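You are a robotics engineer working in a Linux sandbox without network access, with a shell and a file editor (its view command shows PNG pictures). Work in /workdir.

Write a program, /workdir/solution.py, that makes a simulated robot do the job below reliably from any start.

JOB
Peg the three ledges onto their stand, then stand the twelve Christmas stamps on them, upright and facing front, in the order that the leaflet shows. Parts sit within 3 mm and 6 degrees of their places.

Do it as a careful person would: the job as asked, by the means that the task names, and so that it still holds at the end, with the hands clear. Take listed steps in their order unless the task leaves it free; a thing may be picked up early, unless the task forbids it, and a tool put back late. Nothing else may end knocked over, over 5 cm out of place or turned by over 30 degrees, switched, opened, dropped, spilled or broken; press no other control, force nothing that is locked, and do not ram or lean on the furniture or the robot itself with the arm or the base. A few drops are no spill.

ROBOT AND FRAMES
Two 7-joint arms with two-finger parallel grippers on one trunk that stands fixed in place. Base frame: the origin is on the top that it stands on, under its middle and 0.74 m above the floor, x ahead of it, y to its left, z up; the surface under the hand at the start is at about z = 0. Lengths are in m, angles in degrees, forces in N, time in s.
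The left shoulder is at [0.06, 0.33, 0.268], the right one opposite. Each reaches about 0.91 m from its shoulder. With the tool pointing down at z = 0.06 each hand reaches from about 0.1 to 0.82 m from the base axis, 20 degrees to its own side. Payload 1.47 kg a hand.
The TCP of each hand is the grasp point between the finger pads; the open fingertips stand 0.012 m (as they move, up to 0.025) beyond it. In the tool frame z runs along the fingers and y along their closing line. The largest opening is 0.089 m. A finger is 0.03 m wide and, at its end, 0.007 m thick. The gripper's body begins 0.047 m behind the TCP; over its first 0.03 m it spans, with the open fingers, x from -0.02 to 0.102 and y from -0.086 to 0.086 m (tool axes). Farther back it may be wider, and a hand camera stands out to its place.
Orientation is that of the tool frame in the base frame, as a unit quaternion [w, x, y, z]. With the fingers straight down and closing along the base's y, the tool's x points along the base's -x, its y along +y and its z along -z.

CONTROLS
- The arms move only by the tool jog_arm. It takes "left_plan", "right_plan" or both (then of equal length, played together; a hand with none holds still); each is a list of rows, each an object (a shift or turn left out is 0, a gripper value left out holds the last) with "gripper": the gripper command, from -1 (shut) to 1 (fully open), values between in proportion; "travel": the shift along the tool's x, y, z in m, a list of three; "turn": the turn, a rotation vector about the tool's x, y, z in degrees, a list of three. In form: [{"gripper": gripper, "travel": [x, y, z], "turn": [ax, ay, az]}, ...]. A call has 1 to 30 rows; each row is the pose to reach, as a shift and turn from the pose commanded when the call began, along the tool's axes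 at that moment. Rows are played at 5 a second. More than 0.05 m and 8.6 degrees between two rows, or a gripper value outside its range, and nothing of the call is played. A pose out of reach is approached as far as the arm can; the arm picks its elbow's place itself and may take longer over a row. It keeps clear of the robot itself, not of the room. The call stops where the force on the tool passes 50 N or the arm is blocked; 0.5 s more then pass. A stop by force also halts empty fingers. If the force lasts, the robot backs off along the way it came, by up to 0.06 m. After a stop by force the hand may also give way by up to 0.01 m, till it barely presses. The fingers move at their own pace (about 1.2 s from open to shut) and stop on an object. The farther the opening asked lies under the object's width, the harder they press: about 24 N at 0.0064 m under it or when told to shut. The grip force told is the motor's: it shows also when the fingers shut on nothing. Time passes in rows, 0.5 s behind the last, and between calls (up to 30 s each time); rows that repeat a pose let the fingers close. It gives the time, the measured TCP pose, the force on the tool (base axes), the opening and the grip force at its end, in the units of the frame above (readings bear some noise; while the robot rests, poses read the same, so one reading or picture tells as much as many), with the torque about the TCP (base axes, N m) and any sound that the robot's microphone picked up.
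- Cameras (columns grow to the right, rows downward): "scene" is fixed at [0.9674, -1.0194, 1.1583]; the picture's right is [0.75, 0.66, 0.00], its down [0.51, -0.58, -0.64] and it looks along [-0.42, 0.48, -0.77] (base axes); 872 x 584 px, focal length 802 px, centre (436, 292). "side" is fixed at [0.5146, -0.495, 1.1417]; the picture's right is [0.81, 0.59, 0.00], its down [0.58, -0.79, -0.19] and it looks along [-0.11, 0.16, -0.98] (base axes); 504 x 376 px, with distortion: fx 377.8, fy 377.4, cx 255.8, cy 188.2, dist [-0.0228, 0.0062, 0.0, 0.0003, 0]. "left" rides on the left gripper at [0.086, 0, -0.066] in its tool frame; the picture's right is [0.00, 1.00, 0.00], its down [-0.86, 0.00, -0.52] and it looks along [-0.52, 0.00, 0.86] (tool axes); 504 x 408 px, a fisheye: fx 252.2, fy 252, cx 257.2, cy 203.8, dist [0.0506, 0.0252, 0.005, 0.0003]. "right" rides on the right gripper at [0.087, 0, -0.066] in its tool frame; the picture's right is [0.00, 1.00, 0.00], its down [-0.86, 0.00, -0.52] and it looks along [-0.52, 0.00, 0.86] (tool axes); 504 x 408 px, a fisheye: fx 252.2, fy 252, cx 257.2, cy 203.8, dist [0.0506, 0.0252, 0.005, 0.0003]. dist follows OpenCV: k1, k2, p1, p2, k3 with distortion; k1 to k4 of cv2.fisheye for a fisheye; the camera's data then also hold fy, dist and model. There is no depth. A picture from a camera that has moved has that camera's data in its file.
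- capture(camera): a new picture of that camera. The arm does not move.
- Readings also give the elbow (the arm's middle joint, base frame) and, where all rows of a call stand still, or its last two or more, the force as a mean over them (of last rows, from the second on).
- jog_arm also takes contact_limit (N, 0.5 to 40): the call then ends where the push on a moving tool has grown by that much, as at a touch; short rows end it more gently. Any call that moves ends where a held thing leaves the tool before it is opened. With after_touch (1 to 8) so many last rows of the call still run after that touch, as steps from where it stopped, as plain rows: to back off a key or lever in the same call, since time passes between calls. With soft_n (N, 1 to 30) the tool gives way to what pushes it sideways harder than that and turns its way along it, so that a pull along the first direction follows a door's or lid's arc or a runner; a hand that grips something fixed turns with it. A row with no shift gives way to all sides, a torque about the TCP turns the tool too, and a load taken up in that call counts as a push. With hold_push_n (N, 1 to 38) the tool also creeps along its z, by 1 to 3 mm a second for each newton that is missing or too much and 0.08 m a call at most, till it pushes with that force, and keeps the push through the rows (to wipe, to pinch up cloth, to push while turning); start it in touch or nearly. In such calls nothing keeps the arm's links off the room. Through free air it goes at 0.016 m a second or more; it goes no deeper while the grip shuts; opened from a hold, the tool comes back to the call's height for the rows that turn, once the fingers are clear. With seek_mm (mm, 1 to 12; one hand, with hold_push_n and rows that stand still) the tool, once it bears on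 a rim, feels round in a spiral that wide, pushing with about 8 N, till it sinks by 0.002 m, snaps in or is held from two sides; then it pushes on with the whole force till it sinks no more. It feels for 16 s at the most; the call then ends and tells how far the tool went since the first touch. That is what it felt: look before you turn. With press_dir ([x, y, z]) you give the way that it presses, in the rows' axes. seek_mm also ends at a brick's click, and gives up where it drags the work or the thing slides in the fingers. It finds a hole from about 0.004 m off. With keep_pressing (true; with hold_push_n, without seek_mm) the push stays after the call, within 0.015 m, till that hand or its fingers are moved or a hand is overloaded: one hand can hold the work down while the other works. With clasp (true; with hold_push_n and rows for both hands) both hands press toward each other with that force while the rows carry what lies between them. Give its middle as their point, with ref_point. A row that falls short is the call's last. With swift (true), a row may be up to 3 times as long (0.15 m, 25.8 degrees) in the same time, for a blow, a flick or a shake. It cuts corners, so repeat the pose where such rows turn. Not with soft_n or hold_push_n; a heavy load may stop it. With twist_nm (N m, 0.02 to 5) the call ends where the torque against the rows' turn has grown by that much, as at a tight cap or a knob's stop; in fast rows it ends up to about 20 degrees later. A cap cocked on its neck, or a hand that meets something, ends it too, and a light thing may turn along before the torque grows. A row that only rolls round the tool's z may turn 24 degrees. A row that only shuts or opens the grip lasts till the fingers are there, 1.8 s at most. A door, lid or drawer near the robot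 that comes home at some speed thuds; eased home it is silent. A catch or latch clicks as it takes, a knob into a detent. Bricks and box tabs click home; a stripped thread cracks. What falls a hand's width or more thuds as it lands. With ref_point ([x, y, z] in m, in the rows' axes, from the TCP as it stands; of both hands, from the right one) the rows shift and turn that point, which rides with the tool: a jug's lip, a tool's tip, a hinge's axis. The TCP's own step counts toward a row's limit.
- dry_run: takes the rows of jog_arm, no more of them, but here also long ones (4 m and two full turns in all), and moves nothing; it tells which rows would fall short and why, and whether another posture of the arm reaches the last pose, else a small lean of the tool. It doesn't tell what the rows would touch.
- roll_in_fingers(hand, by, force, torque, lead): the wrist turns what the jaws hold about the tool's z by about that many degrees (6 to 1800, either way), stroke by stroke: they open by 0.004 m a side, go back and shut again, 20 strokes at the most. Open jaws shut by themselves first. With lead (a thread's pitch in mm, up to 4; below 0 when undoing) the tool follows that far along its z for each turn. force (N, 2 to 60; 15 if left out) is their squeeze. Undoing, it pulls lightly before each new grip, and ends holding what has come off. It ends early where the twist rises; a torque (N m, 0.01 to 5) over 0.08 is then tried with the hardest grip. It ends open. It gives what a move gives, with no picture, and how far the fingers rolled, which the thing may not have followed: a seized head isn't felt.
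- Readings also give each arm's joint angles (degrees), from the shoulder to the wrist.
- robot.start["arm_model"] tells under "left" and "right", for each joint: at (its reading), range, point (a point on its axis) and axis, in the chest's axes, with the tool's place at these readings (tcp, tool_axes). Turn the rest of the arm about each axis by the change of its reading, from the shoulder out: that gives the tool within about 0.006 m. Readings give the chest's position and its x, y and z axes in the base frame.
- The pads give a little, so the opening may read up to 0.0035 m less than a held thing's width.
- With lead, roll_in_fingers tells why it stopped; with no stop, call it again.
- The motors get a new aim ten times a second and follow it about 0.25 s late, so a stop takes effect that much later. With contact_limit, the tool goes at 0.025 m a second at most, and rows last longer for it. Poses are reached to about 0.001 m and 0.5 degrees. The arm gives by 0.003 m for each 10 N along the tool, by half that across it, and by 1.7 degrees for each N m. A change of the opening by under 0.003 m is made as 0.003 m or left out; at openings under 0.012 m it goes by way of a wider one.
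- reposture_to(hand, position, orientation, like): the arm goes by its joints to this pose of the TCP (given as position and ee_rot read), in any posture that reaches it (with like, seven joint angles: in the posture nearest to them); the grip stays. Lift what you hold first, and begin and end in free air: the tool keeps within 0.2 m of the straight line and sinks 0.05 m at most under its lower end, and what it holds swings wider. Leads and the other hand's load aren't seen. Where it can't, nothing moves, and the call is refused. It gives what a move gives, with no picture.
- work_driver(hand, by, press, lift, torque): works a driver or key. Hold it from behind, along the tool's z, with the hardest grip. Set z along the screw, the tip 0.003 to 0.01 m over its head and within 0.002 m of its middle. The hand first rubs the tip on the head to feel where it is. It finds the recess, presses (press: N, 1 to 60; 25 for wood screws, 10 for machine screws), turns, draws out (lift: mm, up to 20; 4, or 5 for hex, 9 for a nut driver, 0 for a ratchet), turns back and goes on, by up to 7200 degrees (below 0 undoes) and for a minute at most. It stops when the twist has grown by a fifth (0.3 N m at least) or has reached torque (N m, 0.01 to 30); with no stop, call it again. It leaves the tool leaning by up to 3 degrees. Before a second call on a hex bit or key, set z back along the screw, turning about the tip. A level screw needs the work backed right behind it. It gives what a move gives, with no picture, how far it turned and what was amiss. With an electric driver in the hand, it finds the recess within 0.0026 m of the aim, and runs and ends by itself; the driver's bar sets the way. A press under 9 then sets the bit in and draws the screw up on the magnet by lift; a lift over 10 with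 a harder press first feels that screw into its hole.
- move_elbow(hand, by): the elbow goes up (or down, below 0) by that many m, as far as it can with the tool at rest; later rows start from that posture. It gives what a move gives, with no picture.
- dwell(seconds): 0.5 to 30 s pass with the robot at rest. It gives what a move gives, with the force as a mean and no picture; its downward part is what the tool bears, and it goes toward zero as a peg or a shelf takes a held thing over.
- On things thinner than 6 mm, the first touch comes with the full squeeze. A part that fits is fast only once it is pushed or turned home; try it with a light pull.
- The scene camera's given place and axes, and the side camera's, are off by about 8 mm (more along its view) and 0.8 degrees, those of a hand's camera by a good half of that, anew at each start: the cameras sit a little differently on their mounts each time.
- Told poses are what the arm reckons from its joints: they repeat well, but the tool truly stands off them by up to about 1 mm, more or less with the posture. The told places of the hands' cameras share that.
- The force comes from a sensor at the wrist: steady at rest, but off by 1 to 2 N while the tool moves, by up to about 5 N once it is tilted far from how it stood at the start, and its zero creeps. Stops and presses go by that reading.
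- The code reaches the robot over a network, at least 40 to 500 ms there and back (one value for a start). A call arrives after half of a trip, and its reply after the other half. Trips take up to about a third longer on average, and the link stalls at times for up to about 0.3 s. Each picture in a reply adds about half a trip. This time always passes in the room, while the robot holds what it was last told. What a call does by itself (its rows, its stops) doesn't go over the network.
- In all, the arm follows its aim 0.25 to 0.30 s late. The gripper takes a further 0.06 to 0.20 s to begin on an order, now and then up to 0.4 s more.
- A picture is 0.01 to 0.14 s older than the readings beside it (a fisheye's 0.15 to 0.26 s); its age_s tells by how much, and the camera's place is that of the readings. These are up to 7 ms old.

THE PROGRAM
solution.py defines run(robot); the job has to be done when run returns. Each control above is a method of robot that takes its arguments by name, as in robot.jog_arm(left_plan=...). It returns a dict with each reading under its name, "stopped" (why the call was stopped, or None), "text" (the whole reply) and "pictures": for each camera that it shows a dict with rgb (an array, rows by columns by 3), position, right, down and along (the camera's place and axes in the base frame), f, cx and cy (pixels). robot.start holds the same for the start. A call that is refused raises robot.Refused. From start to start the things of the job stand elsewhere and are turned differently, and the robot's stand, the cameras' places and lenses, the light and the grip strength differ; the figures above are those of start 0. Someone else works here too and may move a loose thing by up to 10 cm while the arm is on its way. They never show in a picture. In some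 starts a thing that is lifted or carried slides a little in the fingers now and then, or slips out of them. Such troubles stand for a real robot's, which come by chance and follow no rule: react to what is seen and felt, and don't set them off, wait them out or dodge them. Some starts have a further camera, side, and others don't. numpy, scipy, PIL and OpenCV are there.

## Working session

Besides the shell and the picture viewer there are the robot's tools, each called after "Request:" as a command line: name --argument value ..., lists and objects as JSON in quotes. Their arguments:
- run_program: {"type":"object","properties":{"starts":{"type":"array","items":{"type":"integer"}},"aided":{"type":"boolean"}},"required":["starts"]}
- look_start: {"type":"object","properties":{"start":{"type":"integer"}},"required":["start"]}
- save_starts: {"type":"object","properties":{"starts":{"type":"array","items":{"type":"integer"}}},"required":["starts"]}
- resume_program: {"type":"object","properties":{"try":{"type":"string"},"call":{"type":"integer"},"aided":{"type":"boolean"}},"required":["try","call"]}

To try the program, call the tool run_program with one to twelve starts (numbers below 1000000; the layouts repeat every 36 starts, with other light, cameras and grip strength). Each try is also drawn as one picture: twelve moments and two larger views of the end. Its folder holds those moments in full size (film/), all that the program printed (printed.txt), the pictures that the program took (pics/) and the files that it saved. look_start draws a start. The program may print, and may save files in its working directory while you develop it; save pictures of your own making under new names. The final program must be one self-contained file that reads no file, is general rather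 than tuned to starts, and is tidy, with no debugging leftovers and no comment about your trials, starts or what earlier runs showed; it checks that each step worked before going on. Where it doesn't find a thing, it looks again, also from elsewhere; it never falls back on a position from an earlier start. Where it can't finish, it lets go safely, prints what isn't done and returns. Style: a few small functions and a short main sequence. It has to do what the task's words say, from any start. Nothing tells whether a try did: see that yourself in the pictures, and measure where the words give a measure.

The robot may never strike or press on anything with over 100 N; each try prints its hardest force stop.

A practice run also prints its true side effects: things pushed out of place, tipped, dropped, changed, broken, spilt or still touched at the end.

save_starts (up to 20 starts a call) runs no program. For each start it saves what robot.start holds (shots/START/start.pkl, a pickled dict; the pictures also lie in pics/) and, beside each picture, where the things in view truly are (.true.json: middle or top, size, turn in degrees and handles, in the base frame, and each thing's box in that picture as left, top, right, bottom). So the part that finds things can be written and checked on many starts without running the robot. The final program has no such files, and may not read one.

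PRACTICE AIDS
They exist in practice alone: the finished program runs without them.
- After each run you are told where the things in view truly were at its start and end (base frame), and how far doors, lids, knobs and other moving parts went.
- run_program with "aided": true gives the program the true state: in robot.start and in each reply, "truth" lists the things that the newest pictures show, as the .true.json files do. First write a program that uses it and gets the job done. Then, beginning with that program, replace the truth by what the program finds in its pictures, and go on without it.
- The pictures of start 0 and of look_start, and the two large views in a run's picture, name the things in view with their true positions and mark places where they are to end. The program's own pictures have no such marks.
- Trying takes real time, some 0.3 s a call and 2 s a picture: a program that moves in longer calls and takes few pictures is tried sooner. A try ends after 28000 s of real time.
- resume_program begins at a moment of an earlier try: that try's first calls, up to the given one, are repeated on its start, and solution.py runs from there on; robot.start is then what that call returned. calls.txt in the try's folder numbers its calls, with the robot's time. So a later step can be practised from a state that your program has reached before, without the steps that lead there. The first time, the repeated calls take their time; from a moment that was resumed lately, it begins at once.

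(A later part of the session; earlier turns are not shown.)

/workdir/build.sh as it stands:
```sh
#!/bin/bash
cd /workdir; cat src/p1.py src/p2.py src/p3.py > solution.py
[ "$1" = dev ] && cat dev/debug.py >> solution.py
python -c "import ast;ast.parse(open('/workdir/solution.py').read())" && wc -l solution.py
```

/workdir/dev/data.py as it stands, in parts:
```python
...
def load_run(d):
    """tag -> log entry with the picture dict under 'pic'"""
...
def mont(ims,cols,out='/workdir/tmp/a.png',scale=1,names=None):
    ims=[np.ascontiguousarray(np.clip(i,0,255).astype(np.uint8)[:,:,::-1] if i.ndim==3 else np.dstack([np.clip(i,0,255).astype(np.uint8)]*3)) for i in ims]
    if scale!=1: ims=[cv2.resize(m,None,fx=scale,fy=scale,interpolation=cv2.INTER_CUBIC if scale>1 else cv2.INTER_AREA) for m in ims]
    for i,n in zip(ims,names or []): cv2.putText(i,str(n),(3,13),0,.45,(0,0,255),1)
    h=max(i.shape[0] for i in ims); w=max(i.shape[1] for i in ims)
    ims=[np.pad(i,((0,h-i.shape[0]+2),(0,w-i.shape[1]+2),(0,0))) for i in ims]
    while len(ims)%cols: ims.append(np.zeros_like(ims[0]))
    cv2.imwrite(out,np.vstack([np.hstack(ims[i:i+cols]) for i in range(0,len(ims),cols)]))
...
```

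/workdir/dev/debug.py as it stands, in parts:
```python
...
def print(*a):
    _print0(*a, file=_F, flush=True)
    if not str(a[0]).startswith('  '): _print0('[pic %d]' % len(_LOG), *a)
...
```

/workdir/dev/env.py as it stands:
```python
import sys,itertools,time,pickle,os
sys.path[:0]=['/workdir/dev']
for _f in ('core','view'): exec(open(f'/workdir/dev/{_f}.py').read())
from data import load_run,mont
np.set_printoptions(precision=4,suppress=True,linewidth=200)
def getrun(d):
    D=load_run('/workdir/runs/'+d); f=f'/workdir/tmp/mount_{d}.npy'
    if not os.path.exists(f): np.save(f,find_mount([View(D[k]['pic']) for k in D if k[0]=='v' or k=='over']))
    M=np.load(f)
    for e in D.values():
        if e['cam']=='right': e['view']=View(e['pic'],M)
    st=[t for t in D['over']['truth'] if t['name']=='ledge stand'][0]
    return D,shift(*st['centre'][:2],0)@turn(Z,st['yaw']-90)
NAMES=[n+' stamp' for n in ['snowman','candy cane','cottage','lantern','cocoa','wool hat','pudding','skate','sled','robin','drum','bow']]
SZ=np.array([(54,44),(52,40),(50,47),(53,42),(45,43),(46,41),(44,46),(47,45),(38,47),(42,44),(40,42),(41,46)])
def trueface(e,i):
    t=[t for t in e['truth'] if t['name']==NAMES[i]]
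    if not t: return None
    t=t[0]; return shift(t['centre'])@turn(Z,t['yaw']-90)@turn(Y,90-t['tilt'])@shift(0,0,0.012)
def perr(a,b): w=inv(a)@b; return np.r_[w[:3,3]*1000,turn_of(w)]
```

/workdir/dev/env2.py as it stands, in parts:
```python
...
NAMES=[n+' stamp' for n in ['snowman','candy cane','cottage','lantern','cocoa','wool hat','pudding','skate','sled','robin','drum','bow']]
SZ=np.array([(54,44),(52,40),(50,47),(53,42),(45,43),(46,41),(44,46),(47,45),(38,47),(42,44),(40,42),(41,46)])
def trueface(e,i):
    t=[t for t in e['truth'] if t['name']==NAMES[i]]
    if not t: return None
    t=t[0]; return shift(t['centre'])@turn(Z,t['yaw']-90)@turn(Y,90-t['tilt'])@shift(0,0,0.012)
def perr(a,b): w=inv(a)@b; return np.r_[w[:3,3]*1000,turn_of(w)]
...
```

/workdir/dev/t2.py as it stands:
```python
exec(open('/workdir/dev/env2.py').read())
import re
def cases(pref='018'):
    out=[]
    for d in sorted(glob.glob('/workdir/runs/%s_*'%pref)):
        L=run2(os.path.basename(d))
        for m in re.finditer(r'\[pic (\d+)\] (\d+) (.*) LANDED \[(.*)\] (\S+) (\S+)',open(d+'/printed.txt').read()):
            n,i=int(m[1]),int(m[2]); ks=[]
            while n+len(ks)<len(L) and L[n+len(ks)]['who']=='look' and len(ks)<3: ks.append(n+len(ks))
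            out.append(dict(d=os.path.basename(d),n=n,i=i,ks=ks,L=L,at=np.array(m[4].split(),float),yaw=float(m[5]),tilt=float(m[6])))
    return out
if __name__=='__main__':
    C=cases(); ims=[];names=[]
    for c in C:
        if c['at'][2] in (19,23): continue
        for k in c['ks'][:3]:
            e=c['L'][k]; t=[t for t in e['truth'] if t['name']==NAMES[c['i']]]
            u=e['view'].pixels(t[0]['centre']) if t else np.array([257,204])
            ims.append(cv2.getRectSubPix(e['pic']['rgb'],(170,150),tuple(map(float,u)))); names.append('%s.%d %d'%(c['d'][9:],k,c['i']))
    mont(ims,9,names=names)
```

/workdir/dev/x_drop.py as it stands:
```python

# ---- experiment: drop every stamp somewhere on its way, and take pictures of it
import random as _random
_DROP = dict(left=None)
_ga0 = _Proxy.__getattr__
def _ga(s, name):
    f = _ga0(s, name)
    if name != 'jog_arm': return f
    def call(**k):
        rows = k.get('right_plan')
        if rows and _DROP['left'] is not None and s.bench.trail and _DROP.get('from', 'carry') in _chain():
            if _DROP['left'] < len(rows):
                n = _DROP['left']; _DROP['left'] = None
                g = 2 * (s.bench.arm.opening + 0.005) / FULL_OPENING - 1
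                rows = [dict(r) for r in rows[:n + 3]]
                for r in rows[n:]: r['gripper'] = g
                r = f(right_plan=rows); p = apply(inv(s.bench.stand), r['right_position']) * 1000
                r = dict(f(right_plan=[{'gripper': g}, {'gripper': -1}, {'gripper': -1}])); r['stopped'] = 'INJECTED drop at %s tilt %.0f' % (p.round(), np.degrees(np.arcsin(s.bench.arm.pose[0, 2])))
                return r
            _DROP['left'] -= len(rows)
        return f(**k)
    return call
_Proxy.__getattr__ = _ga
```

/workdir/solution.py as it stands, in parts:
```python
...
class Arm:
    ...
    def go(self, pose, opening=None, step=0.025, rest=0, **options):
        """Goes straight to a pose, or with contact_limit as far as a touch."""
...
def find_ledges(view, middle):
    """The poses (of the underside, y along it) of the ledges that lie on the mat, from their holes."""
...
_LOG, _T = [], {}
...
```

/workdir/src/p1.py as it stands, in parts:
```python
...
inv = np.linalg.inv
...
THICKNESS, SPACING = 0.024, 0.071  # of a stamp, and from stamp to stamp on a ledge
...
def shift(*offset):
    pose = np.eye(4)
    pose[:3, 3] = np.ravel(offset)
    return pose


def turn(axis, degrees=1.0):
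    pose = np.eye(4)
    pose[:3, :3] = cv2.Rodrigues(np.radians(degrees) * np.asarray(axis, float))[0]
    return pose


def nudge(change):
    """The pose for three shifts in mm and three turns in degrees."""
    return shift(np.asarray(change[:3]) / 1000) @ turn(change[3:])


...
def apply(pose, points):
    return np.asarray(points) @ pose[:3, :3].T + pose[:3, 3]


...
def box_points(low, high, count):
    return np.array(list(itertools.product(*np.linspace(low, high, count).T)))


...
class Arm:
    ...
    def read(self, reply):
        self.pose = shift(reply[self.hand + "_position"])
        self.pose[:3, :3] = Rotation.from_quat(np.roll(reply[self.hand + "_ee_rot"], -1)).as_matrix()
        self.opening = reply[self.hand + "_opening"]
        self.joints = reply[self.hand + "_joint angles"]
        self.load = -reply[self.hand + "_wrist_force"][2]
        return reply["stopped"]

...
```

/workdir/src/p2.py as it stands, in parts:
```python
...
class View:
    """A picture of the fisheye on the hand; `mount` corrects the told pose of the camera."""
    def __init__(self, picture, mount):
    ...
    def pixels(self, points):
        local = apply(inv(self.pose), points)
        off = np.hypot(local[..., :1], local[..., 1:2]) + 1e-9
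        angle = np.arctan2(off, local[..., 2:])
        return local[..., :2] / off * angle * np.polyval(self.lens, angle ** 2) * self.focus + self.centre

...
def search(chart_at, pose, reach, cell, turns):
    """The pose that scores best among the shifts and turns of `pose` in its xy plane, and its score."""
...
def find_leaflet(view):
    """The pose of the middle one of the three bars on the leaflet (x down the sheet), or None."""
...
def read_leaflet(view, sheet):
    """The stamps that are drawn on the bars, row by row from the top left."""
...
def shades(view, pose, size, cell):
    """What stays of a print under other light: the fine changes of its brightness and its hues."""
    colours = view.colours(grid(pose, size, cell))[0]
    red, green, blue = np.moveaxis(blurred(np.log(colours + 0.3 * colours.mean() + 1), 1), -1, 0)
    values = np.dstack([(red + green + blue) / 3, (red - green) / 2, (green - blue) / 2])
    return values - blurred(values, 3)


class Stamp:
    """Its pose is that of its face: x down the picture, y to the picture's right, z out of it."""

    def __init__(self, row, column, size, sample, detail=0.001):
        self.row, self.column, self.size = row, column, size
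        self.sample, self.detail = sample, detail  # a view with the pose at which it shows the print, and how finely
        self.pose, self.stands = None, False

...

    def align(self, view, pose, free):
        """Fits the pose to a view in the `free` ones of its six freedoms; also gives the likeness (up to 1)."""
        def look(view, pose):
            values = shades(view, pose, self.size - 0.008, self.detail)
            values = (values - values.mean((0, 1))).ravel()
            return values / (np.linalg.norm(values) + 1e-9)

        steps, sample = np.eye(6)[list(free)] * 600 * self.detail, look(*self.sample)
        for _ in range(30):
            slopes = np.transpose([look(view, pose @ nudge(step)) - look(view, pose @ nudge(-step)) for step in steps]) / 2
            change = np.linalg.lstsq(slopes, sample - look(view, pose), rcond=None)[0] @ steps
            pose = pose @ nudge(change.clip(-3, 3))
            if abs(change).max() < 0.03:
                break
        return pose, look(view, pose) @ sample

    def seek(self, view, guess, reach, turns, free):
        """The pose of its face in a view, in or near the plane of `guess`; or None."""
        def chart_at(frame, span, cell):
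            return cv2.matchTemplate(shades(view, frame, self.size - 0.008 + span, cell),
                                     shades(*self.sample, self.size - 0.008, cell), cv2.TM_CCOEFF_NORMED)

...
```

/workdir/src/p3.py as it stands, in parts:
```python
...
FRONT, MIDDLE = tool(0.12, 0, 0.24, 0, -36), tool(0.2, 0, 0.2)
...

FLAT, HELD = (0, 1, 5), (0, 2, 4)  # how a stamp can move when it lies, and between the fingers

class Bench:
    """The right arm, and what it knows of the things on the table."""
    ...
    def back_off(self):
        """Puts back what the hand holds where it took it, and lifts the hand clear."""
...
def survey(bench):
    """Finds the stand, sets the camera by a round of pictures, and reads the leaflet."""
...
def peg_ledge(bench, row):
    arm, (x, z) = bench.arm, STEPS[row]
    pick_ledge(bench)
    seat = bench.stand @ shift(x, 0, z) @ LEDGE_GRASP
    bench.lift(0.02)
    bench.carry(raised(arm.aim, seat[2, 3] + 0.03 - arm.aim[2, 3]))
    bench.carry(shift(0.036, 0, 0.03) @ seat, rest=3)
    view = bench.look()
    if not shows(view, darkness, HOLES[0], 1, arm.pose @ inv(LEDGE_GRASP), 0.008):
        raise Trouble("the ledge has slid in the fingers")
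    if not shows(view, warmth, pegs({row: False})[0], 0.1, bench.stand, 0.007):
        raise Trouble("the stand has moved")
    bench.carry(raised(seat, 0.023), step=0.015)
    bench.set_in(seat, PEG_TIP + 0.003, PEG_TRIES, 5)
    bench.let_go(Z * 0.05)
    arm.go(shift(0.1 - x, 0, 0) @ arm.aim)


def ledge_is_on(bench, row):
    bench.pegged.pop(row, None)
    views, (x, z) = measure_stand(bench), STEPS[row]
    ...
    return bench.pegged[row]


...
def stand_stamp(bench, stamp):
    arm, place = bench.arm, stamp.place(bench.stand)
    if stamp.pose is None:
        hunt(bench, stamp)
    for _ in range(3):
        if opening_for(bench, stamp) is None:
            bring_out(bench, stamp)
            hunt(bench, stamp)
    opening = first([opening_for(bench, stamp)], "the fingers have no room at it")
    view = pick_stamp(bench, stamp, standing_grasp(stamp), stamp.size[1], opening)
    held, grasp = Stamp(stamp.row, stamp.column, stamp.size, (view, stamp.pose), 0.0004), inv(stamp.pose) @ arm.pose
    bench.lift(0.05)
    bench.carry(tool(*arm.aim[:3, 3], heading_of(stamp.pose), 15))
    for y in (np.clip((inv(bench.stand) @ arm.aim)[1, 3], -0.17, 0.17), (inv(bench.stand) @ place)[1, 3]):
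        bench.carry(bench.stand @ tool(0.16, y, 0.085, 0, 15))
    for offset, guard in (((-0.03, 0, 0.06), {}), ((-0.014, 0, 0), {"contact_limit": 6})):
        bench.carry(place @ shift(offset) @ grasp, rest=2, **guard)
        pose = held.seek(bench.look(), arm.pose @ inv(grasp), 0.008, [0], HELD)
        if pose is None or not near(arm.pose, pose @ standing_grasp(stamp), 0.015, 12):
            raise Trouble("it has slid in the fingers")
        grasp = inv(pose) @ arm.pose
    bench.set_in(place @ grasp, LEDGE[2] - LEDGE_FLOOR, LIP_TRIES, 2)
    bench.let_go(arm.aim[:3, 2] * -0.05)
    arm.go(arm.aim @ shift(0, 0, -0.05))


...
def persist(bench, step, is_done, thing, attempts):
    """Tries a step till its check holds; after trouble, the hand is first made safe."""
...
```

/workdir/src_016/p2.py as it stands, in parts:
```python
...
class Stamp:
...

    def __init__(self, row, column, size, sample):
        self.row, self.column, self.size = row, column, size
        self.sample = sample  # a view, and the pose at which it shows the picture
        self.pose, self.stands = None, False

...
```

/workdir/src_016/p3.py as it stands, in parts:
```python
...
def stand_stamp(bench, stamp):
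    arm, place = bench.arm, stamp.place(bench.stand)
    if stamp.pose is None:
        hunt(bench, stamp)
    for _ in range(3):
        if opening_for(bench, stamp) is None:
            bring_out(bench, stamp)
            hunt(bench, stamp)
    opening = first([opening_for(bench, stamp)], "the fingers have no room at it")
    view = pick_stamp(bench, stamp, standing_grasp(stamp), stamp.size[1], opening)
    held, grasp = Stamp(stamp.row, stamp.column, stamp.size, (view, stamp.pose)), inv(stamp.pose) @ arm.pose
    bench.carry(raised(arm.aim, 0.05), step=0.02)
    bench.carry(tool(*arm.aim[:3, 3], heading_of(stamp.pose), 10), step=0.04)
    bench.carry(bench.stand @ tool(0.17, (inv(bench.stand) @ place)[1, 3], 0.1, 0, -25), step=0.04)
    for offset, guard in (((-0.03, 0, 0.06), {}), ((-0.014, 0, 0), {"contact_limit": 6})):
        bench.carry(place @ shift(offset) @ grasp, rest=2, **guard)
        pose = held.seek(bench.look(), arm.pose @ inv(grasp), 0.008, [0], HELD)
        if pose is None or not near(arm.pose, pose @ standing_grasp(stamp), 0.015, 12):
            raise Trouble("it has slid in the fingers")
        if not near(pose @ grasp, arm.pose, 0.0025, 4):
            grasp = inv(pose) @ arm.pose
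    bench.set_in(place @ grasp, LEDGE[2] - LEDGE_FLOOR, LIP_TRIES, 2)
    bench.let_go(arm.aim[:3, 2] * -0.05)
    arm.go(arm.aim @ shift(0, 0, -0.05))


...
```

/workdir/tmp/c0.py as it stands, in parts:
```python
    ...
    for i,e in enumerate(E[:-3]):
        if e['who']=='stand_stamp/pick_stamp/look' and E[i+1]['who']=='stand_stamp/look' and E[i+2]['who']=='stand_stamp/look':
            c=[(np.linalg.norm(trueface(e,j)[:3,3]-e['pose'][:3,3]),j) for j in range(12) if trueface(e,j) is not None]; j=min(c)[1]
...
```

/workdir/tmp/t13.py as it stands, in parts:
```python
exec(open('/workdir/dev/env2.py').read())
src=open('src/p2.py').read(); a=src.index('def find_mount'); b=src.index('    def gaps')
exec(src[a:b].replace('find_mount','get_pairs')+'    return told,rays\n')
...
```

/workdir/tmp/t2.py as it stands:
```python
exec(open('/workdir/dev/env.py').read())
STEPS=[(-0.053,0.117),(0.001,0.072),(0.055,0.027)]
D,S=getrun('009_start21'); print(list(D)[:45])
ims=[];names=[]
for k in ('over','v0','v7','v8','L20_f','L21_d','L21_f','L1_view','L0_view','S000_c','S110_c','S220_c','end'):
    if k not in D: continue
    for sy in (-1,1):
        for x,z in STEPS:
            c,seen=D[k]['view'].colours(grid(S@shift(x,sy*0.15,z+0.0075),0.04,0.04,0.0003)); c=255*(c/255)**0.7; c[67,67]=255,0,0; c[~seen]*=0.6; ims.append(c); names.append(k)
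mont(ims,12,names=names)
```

View /workdir/tmp/a.png

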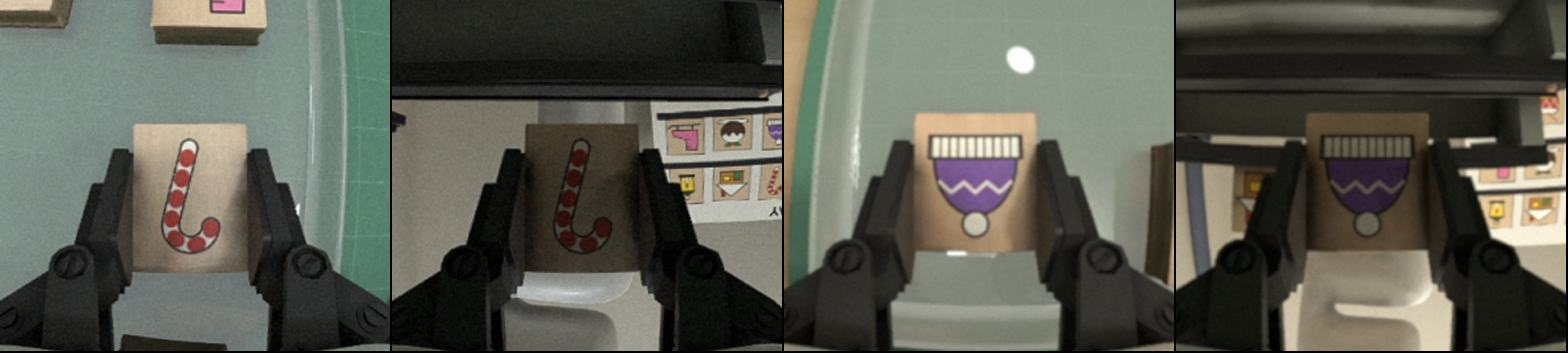

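```bash
cd /workdir && python - <<'E'
p=open('src/p2.py').read()
p=p.replace('''    def __init__(self, row, column, size, sample, detail=0.001):
        self.row, self.column, self.size = row, column, size
        self.sample, self.detail = sample, detail  # a view with the pose at which it shows the print, and how finely
''','''    def __init__(self, row, column, size, sample):
        self.row, self.column, self.size = row, column, size
        self.sample = sample  # a view, and the pose at which it shows the print
''')
p=p.replace("def align(self, view, pose, free):","def align(self, view, pose, free, cell=0.001):").replace("self.size - 0.008, self.detail)","self.size - 0.008, cell)").replace("600 * self.detail","600 * cell")
open('src/p2.py','w').write(p)
E
cat > dev/t3.py <<'E'
exec(open('/workdir/dev/env2.py').read())
R={}
for d in sorted(glob.glob('/workdir/runs/01[68]_*')):
    D=load_run(d); L=list(D.values()); M=np.array(L[-1]['mount'])
    for k,e in enumerate(L):
        if e['who']!='stand_stamp/look': continue
        j=k-1 if L[k-1]['who']!='stand_stamp/look' else k-2
        a=L[j]; 
        c=[(np.linalg.norm(np.subtract(t['centre'],a['pose'][:3,3])),t['name']) for t in a['truth'] if t['name'] in NAMES]; i=NAMES.index(min(c)[1])
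        P0,P1=trueface(a,i),trueface(e,i)
        if P1 is None: continue
        va,vb=View(a['pic'],M),View(e['pic'],M)
        held=Stamp(i//4,i%4,SZ[i]/1000,(va,P0)); guess=e['pose']@inv(a['pose'])@P0
        for name,free in (('xyz',(0,1,2,4)),):
            p=held.seek(vb,guess,0.008,[0],free)
            if p is None: print(d[14:],k,'none'); continue
            l0=held.align(vb,p,free)[1]; q,l=held.align(vb,p,free,0.0004)
            R.setdefault(name,[]).append(np.r_[perr(P1,p),perr(P1,q),l0,l,perr(P1,guess)])
            if l0<0.85 or abs(perr(P1,q)[4])>2: print(d[14:],k,i,perr(P1,p)[[0,1,2,4]],perr(P1,q)[[0,1,2,4]],'%.2f %.2f'%(l0,l),perr(P1,guess)[[0,1,2,4]])
for n,r in R.items():
    r=np.array(r); print(n,len(r),'coarse sd',r[:,:6].std(0),'max',abs(r[:,:6]).max(0),'\nfine sd',r[:,6:12].std(0),abs(r[:,6:12]).max(0),'\nguess',np.median(abs(r[:,14:]),0),'like',r[:,12].min(),r[:,13].min())
E
python dev/t3.py
```

```text
016_start1 71 8 [ 0.34 -0.36 -1.39 -5.4 ] [ 0.27 -0.36  0.02 -2.31] 0.96 0.97 [ 0.29 -0.84 -0.06 -0.11]
016_start1 72 8 [ 4.13  0.49 -2.1  15.16] [ 4.49  0.52 -0.78 15.97] 0.96 0.96 [ 4.18 -0.19 -0.56 17.86]
016_start1 82 10 [ 3.65 -0.12 -0.4   9.83] [ 3.74 -0.11  0.06 12.49] 0.99 0.98 [ 3.86 -0.16 -0.07 12.51]
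016_start10 72 8 [ 3.14 -0.26 -1.24  5.06] [ 3.28 -0.28 -0.22  9.93] 0.96 0.99 [ 3.43 -0.29 -0.26  9.66]
016_start11 76 8 [ 2.85  0.21 -0.99 10.73] [ 3.    0.22 -0.4  15.24] 0.98 0.99 [ 3.   -0.12 -0.31 15.43]
016_start12 52 4 [ 1.08 -0.29 -0.5   3.32] [ 1.22 -0.28  0.15  7.44] 0.98 0.99 [-2.23  0.06  4.13  8.72]
016_start13 82 10 [ 2.05 -0.42 -0.71  9.8 ] [ 2.13 -0.45 -0.32 11.66] 0.98 0.99 [ 2.16  0.02 -0.24 12.47]
016_start4 73 8 [ 2.82  0.49 -1.18  5.78] [ 2.88  0.45 -0.12  8.67] 0.96 0.98 [ 2.59  0.3  -0.37  8.26]
016_start5 52 4 [ 1.03  0.57 -0.6   5.27] [ 1.06  0.61 -0.15  6.49] 0.98 0.99 [ 1.2   0.27 -0.56  6.08]
016_start5 77 8 [ 2.51 -0.46 -1.16  5.63] [ 2.61 -0.48 -0.18  9.27] 0.96 0.99 [ 2.72 -0.68 -0.22  9.86]
016_start5 87 10 [ 1.91  0.57 -0.33  3.93] [1.94 0.61 0.14 5.99] 0.98 0.99 [1.71 0.13 0.12 6.34]
016_start6 74 7 [ 2.94 -0.13 -0.79 12.59] [ 3.07 -0.13 -0.09 13.26] 0.95 0.97 [ 3.18 -0.02 -0.09 13.76]
016_start7 89 10 [ 1.67  0.7  -0.19  7.09] [1.77 0.72 0.28 9.64] 0.98 0.99 [1.53 0.83 0.34 9.83]
016_start8 76 8 [ 3.56  0.68 -2.25 16.14] [ 3.78  0.76 -1.31 16.8 ] 0.97 0.97 [ 3.66 -0.01 -0.99 18.06]
016_start8 86 10 [ 2.76  0.41 -1.24  7.27] [ 2.97  0.43 -0.38 13.06] 0.98 0.98 [ 3.43 -0.28 -0.51 12.26]
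018_start18 98 8 [ 2.96 -0.04 -0.75 10.96] [ 3.08 -0.06 -0.12 12.13] 0.97 0.98 [ 3.   -0.45  0.05 12.03]
018_start20 77 5 [ 0.79 -0.1  -0.35  2.17] [ 0.81 -0.06  0.14  2.07] 0.97 0.97 [1.47 0.24 0.41 1.72]
018_start20 92 7 [0.75 0.39 0.03 1.14] [0.8  0.42 0.42 2.7 ] 0.97 0.98 [ 0.41 -0.1   0.59  2.48]
018_start22 100 8 [1.74 0.79 0.1  1.65] [1.75 0.88 0.8  3.7 ] 0.96 0.99 [1.91 0.8  0.61 4.18]
018_start24 97 8 [ 0.48  0.01 -1.01 -8.17] [ 0.43 -0.02 -0.06 -2.53] 0.95 0.96 [0.49 0.03 0.19 0.03]
018_start24 98 8 [ 0.67 -0.22 -1.   -1.09] [ 0.62 -0.26 -0.07 -2.31] 0.94 0.96 [ 0.73 -0.5   0.02  1.91]
018_start25 42 1 [ 0.82 -0.22 -0.82  2.25] [ 0.86 -0.1  -0.57  2.23] 0.95 0.97 [ 0.93 -0.18 -0.3   2.12]
018_start26 87 8 [-0.16 -0.4  -1.06  1.17] [-0.14 -0.4  -0.14  3.39] 0.97 0.98 [-0.01 -0.58 -0.15  2.38]
018_start26 110 11 [ 0.09 -0.13  0.23  2.45] [ 0.07 -0.11 -0.16  2.14] 0.98 0.97 [-0.27  0.12  0.01  1.41]
xyz 336 coarse sd [0.92 0.52 0.6  0.23 2.68 0.39] max [ 4.13  1.47  2.39  1.22 16.14  1.16] 
fine sd [0.94 0.53 0.39 0.23 2.48 0.4 ] [ 4.49  1.62  1.31  1.21 16.8   1.16] 
guess [0.46 0.35 0.3  0.16 0.11 0.3 ] like 0.9233739972114563 0.929085373878479
```

```bash
cd /workdir && cat > dev/t4.py <<'E'
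__name__='x'
exec(open('/workdir/dev/t2.py').read())
def align(self, views, pose, free, cell=0.001):
    def look(view, pose):
        values = shades(view, pose, self.size - 0.008, cell)
        values = (values - values.mean((0, 1))).ravel()
        return values / (np.linalg.norm(values) + 1e-9)
    def looks(pose): return np.concatenate([look(view, pose) for view in views])
    steps, sample = np.eye(6)[list(free)] * 600 * cell, np.tile(look(*self.sample), len(views))
    for _ in range(30):
        slopes = np.transpose([looks(pose @ nudge(step)) - looks(pose @ nudge(-step)) for step in steps]) / 2
        change = np.linalg.lstsq(slopes, sample - looks(pose), rcond=None)[0] @ steps
        pose = pose @ nudge(change.clip(-3, 3))
        if abs(change).max() < 0.03: break
    return pose, looks(pose) @ sample / len(views)
def facing(view,pose):
    eye=apply(inv(pose),view.pose[:3,3]); return eye[2]/np.linalg.norm(eye)
def spot(self, views, point, top=3):
    sample=shades(*self.sample, self.size - 0.008, 0.0015)
    found=[]
    for view in views:
        def chart_at(frame, span, cell): return cv2.matchTemplate(shades(view, frame, self.size - 0.008 + span, cell), sample, cv2.TM_CCOEFF_NORMED)
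        eye=view.pose[:3,3]-point
        frame=shift(point+eye/np.linalg.norm(eye)*0.012); frame[:3,:3]=Rotation.align_vectors(eye,Z)[0].as_matrix()
        planes=[frame@turn(Z,a)@turn(Y,lean) for lean,step in ((0,360),(35,60),(55,30)) for a in range(0,360,step)]
        c=sorted((search(chart_at,p,0.025,0.0015,range(0,360,15)) for p in planes),key=lambda r:-r[1])[:top]
        for p,s in c:
            p,l=align(self,[view],p,range(6))
            if l>0.7:
                vs=[v for v in views if facing(v,p)>0.4] or [view]
                q,l2=align(self,vs,p,range(6)); found.append((l2,len(vs),l,s,q))
    return found
def leafstamps(L):
    e=[e for e in L if 'read_order' in e['who']][-1]; return read_leaflet(e['view'],find_leaflet(e['view']))
def drawbox(view,P,size,im=None):
    im=view.rgb.astype(np.uint8).copy() if im is None else im
    c=box_points((-size[0]/2,-size[1]/2,-THICKNESS),(size[0]/2,size[1]/2,0),2); u=view.pixels(apply(P,c))
    for a in range(8):
        for b in (1,2,4):
            if a&b==0: cv2.line(im,tuple(u[a].round().astype(int).tolist()),tuple(u[a|b].round().astype(int).tolist()),(0,255,255) if (a&1 and (a|b)&1) else (0,90,255),1)
    return im
if len(sys.argv)>1:
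    C=cases(); ims=[];names=[]; rng=np.random.default_rng(0); SS={}
    for c in C:
        if c['at'][2] in (19,23) or not c['ks']: continue
        L=c['L']; st=SS.setdefault(c['d'],None) or leafstamps(L); SS[c['d']]=st; s=st[c['i']]
        t=[t for k in c['ks'] for t in L[k]['truth'] if t['name']==NAMES[c['i']]]
        if not t: continue
        t=t[0]; views=[L[k]['view'] for k in c['ks']]; t0=time.time()
        F=spot(s,views,np.array(t['centre'])+rng.uniform(-.012,.012,3))
        F.sort(key=lambda f:-(f[0]-0.6)*f[1]**.5)
        print(c['d'][9:],c['ks'][0],'%.0fs'%(time.time()-t0),' | '.join('%.2f/%d (%.2f %.2f) e%.0f t%.0f'%(*f[:4],np.linalg.norm(apply(f[4],[0,0,-.012])-t['centre'])*1000,np.degrees(np.arccos(f[4][2,2]))) for f in F[:6]))
        for v in views:
            im=drawbox(v,F[0][4],s.size) if F else v.rgb.astype(np.uint8)
            ims.append(cv2.getRectSubPix(im,(170,150),tuple(map(float,v.pixels(t['centre']))))); names.append('%s.%d'%(c['d'][9:],c['ks'][0]))
    mont(ims,9,names=names)
E
python dev/t4.py go
```

```text
18 40 4s 0.98/2 (0.98 0.91) e1 t42 | 0.98/2 (0.98 0.81) e1 t42 | 0.98/2 (0.98 0.84) e1 t42 | 0.98/2 (0.98 0.78) e1 t42 | 0.59/2 (0.93 0.85) e16 t49 | 0.59/2 (0.93 0.82) e16 t49
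18 63 4s 0.98/3 (0.98 0.83) e1 t8 | 0.98/3 (0.99 0.61) e1 t8 | 0.98/3 (0.99 0.59) e1 t8 | 0.98/3 (0.96 0.88) e1 t8 | 0.98/3 (0.99 0.82) e1 t8 | 0.98/3 (0.96 0.83) e1 t8
18 87 3s 
18 116 3s 0.98/3 (0.98 0.81) e2 t46 | 0.98/3 (0.99 0.87) e2 t46 | 0.98/3 (0.99 0.79) e2 t46 | 0.98/3 (0.98 0.76) e2 t46 | 0.90/1 (0.90 0.62) e18 t67 | 0.90/1 (0.90 0.64) e18 t68
22 44 3s 0.94/1 (0.94 0.52) e4 t90 | 0.94/1 (0.94 0.77) e4 t90
22 58 4s 0.98/2 (0.97 0.85) e1 t43 | 0.98/2 (0.98 0.86) e1 t43 | 0.98/2 (0.97 0.91) e1 t43 | 0.98/2 (0.97 0.69) e1 t43 | 0.47/2 (0.93 0.76) e16 t48 | 0.47/2 (0.93 0.77) e16 t48
22 68 2s 0.98/1 (0.98 0.75) e1 t63 | 0.98/1 (0.98 0.75) e1 t63 | 0.94/1 (0.94 0.83) e14 t31
22 109 3s 
22 119 3s 0.96/1 (0.96 0.65) e2 t90 | 0.96/1 (0.96 0.56) e2 t90
24 35 4s 0.90/2 (0.95 0.54) e1 t53 | 0.90/2 (0.95 0.71) e1 t53 | 0.90/2 (0.94 0.76) e1 t53 | 0.36/3 (0.80 0.66) e16 t35 | 0.32/3 (0.82 0.69) e21 t43
24 92 4s 0.95/3 (0.94 0.82) e1 t6 | 0.95/3 (0.97 0.74) e1 t6 | 0.95/2 (0.71 0.68) e1 t7 | 0.87/1 (0.87 0.60) e17 t76 | 0.87/1 (0.87 0.58) e17 t76 | 0.87/1 (0.87 0.64) e16 t78
24 117 3s 0.98/2 (0.97 0.81) e1 t35 | 0.98/2 (0.98 0.87) e1 t35 | 0.98/2 (0.81 0.52) e1 t35 | 0.98/2 (0.98 0.82) e1 t35 | 0.98/2 (0.98 0.81) e1 t35 | 0.59/2 (0.92 0.73) e16 t51
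25 113 2s 
26 76 3s 0.98/3 (0.98 0.87) e1 t0 | 0.98/3 (0.99 0.91) e1 t0 | 0.98/3 (0.98 0.74) e1 t0 | 0.98/3 (0.98 0.77) e1 t0 | 0.98/3 (0.99 0.90) e1 t0 | 0.93/1 (0.93 0.80) e15 t84
26 95 3s 0.99/3 (0.98 0.83) e1 t0 | 0.99/3 (0.99 0.88) e1 t0 | 0.99/3 (0.99 0.91) e1 t0 | 0.99/3 (0.99 0.89) e1 t0 | 0.99/3 (0.98 0.81) e1 t0 | 0.94/1 (0.94 0.82) e15 t87
26 104 3s 0.98/2 (0.98 0.74) e1 t33 | 0.98/2 (0.98 0.81) e1 t33 | 0.98/2 (0.97 0.77) e1 t33 | 0.98/2 (0.98 0.79) e1 t33 | 0.57/2 (0.93 0.69) e14 t45 | 0.57/2 (0.93 0.71) e14 t45
```

```bash
cd /workdir && python - <<'E'
p=open('src/p3.py').read()
p=p.replace("(view, stamp.pose), 0.0004), inv","(view, stamp.pose)), inv")
p=p.replace('''        pose = held.seek(bench.look(), arm.pose @ inv(grasp), 0.008, [0], HELD)
''','''        view = bench.look()
        pose = held.seek(view, arm.pose @ inv(grasp), 0.008, [0], HELD)
''').replace('''        grasp = inv(pose) @ arm.pose
    bench.set_in''','''        grasp = inv(held.align(view, pose, HELD, 0.0004)[0]) @ arm.pose
    bench.set_in''').replace("(0, 1, 5), (0, 2, 4)","(0, 1, 5), (0, 1, 2, 4)")
open('src/p3.py','w').write(p)
E
cat > dev/x_drop2.py <<'E'
def _run0(robot):
    bench, left = Bench(robot), Arm(robot, "left")
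    left.go(shift(0.36, 0.5, 0.34) @ turn(Z, 45) @ shift(-left.aim[:3, 3]) @ left.aim, step=0.04)
    survey(bench)
    rnd = _random.Random(int(robot.start['right_position'][0] * 1e6) + int(robot.start['pictures']['right']['rgb'].sum()))
    first_row = rnd.choice((2, 1, 1, 0, 0))
    for row in (2, 1, 0):
        if row <= first_row:
            _DROP['left'] = rnd.randint(2, (11, 19, 26)[2 - row])
            try: peg_ledge(bench, row); why = 'no drop'
            except Trouble as t: why = str(t); bench.back_off()
            _DROP['left'] = None
            on = ledge_is_on(bench, row); bench.look(bench.table @ FRONT); v = bench.look(bench.table @ MIDDLE)
            found = find_ledges(v, bench.table @ shift(0.2, 0, 0))
            print(row, why[9:60], 'on' if on else '', len(found), [(*(apply(inv(bench.stand), t['centre']) * 1000).round().astype(int).tolist(), t['yaw'], t['tilt']) for t in _T['stamp ledge']])
            if on: continue
            if len(found) < row + 1: return
        persist(bench, peg_ledge, ledge_is_on, row, 3)
E
./build.sh dev && cat dev/x_drop.py dev/x_drop2.py >> solution.py
```

```text
949 solution.py
```

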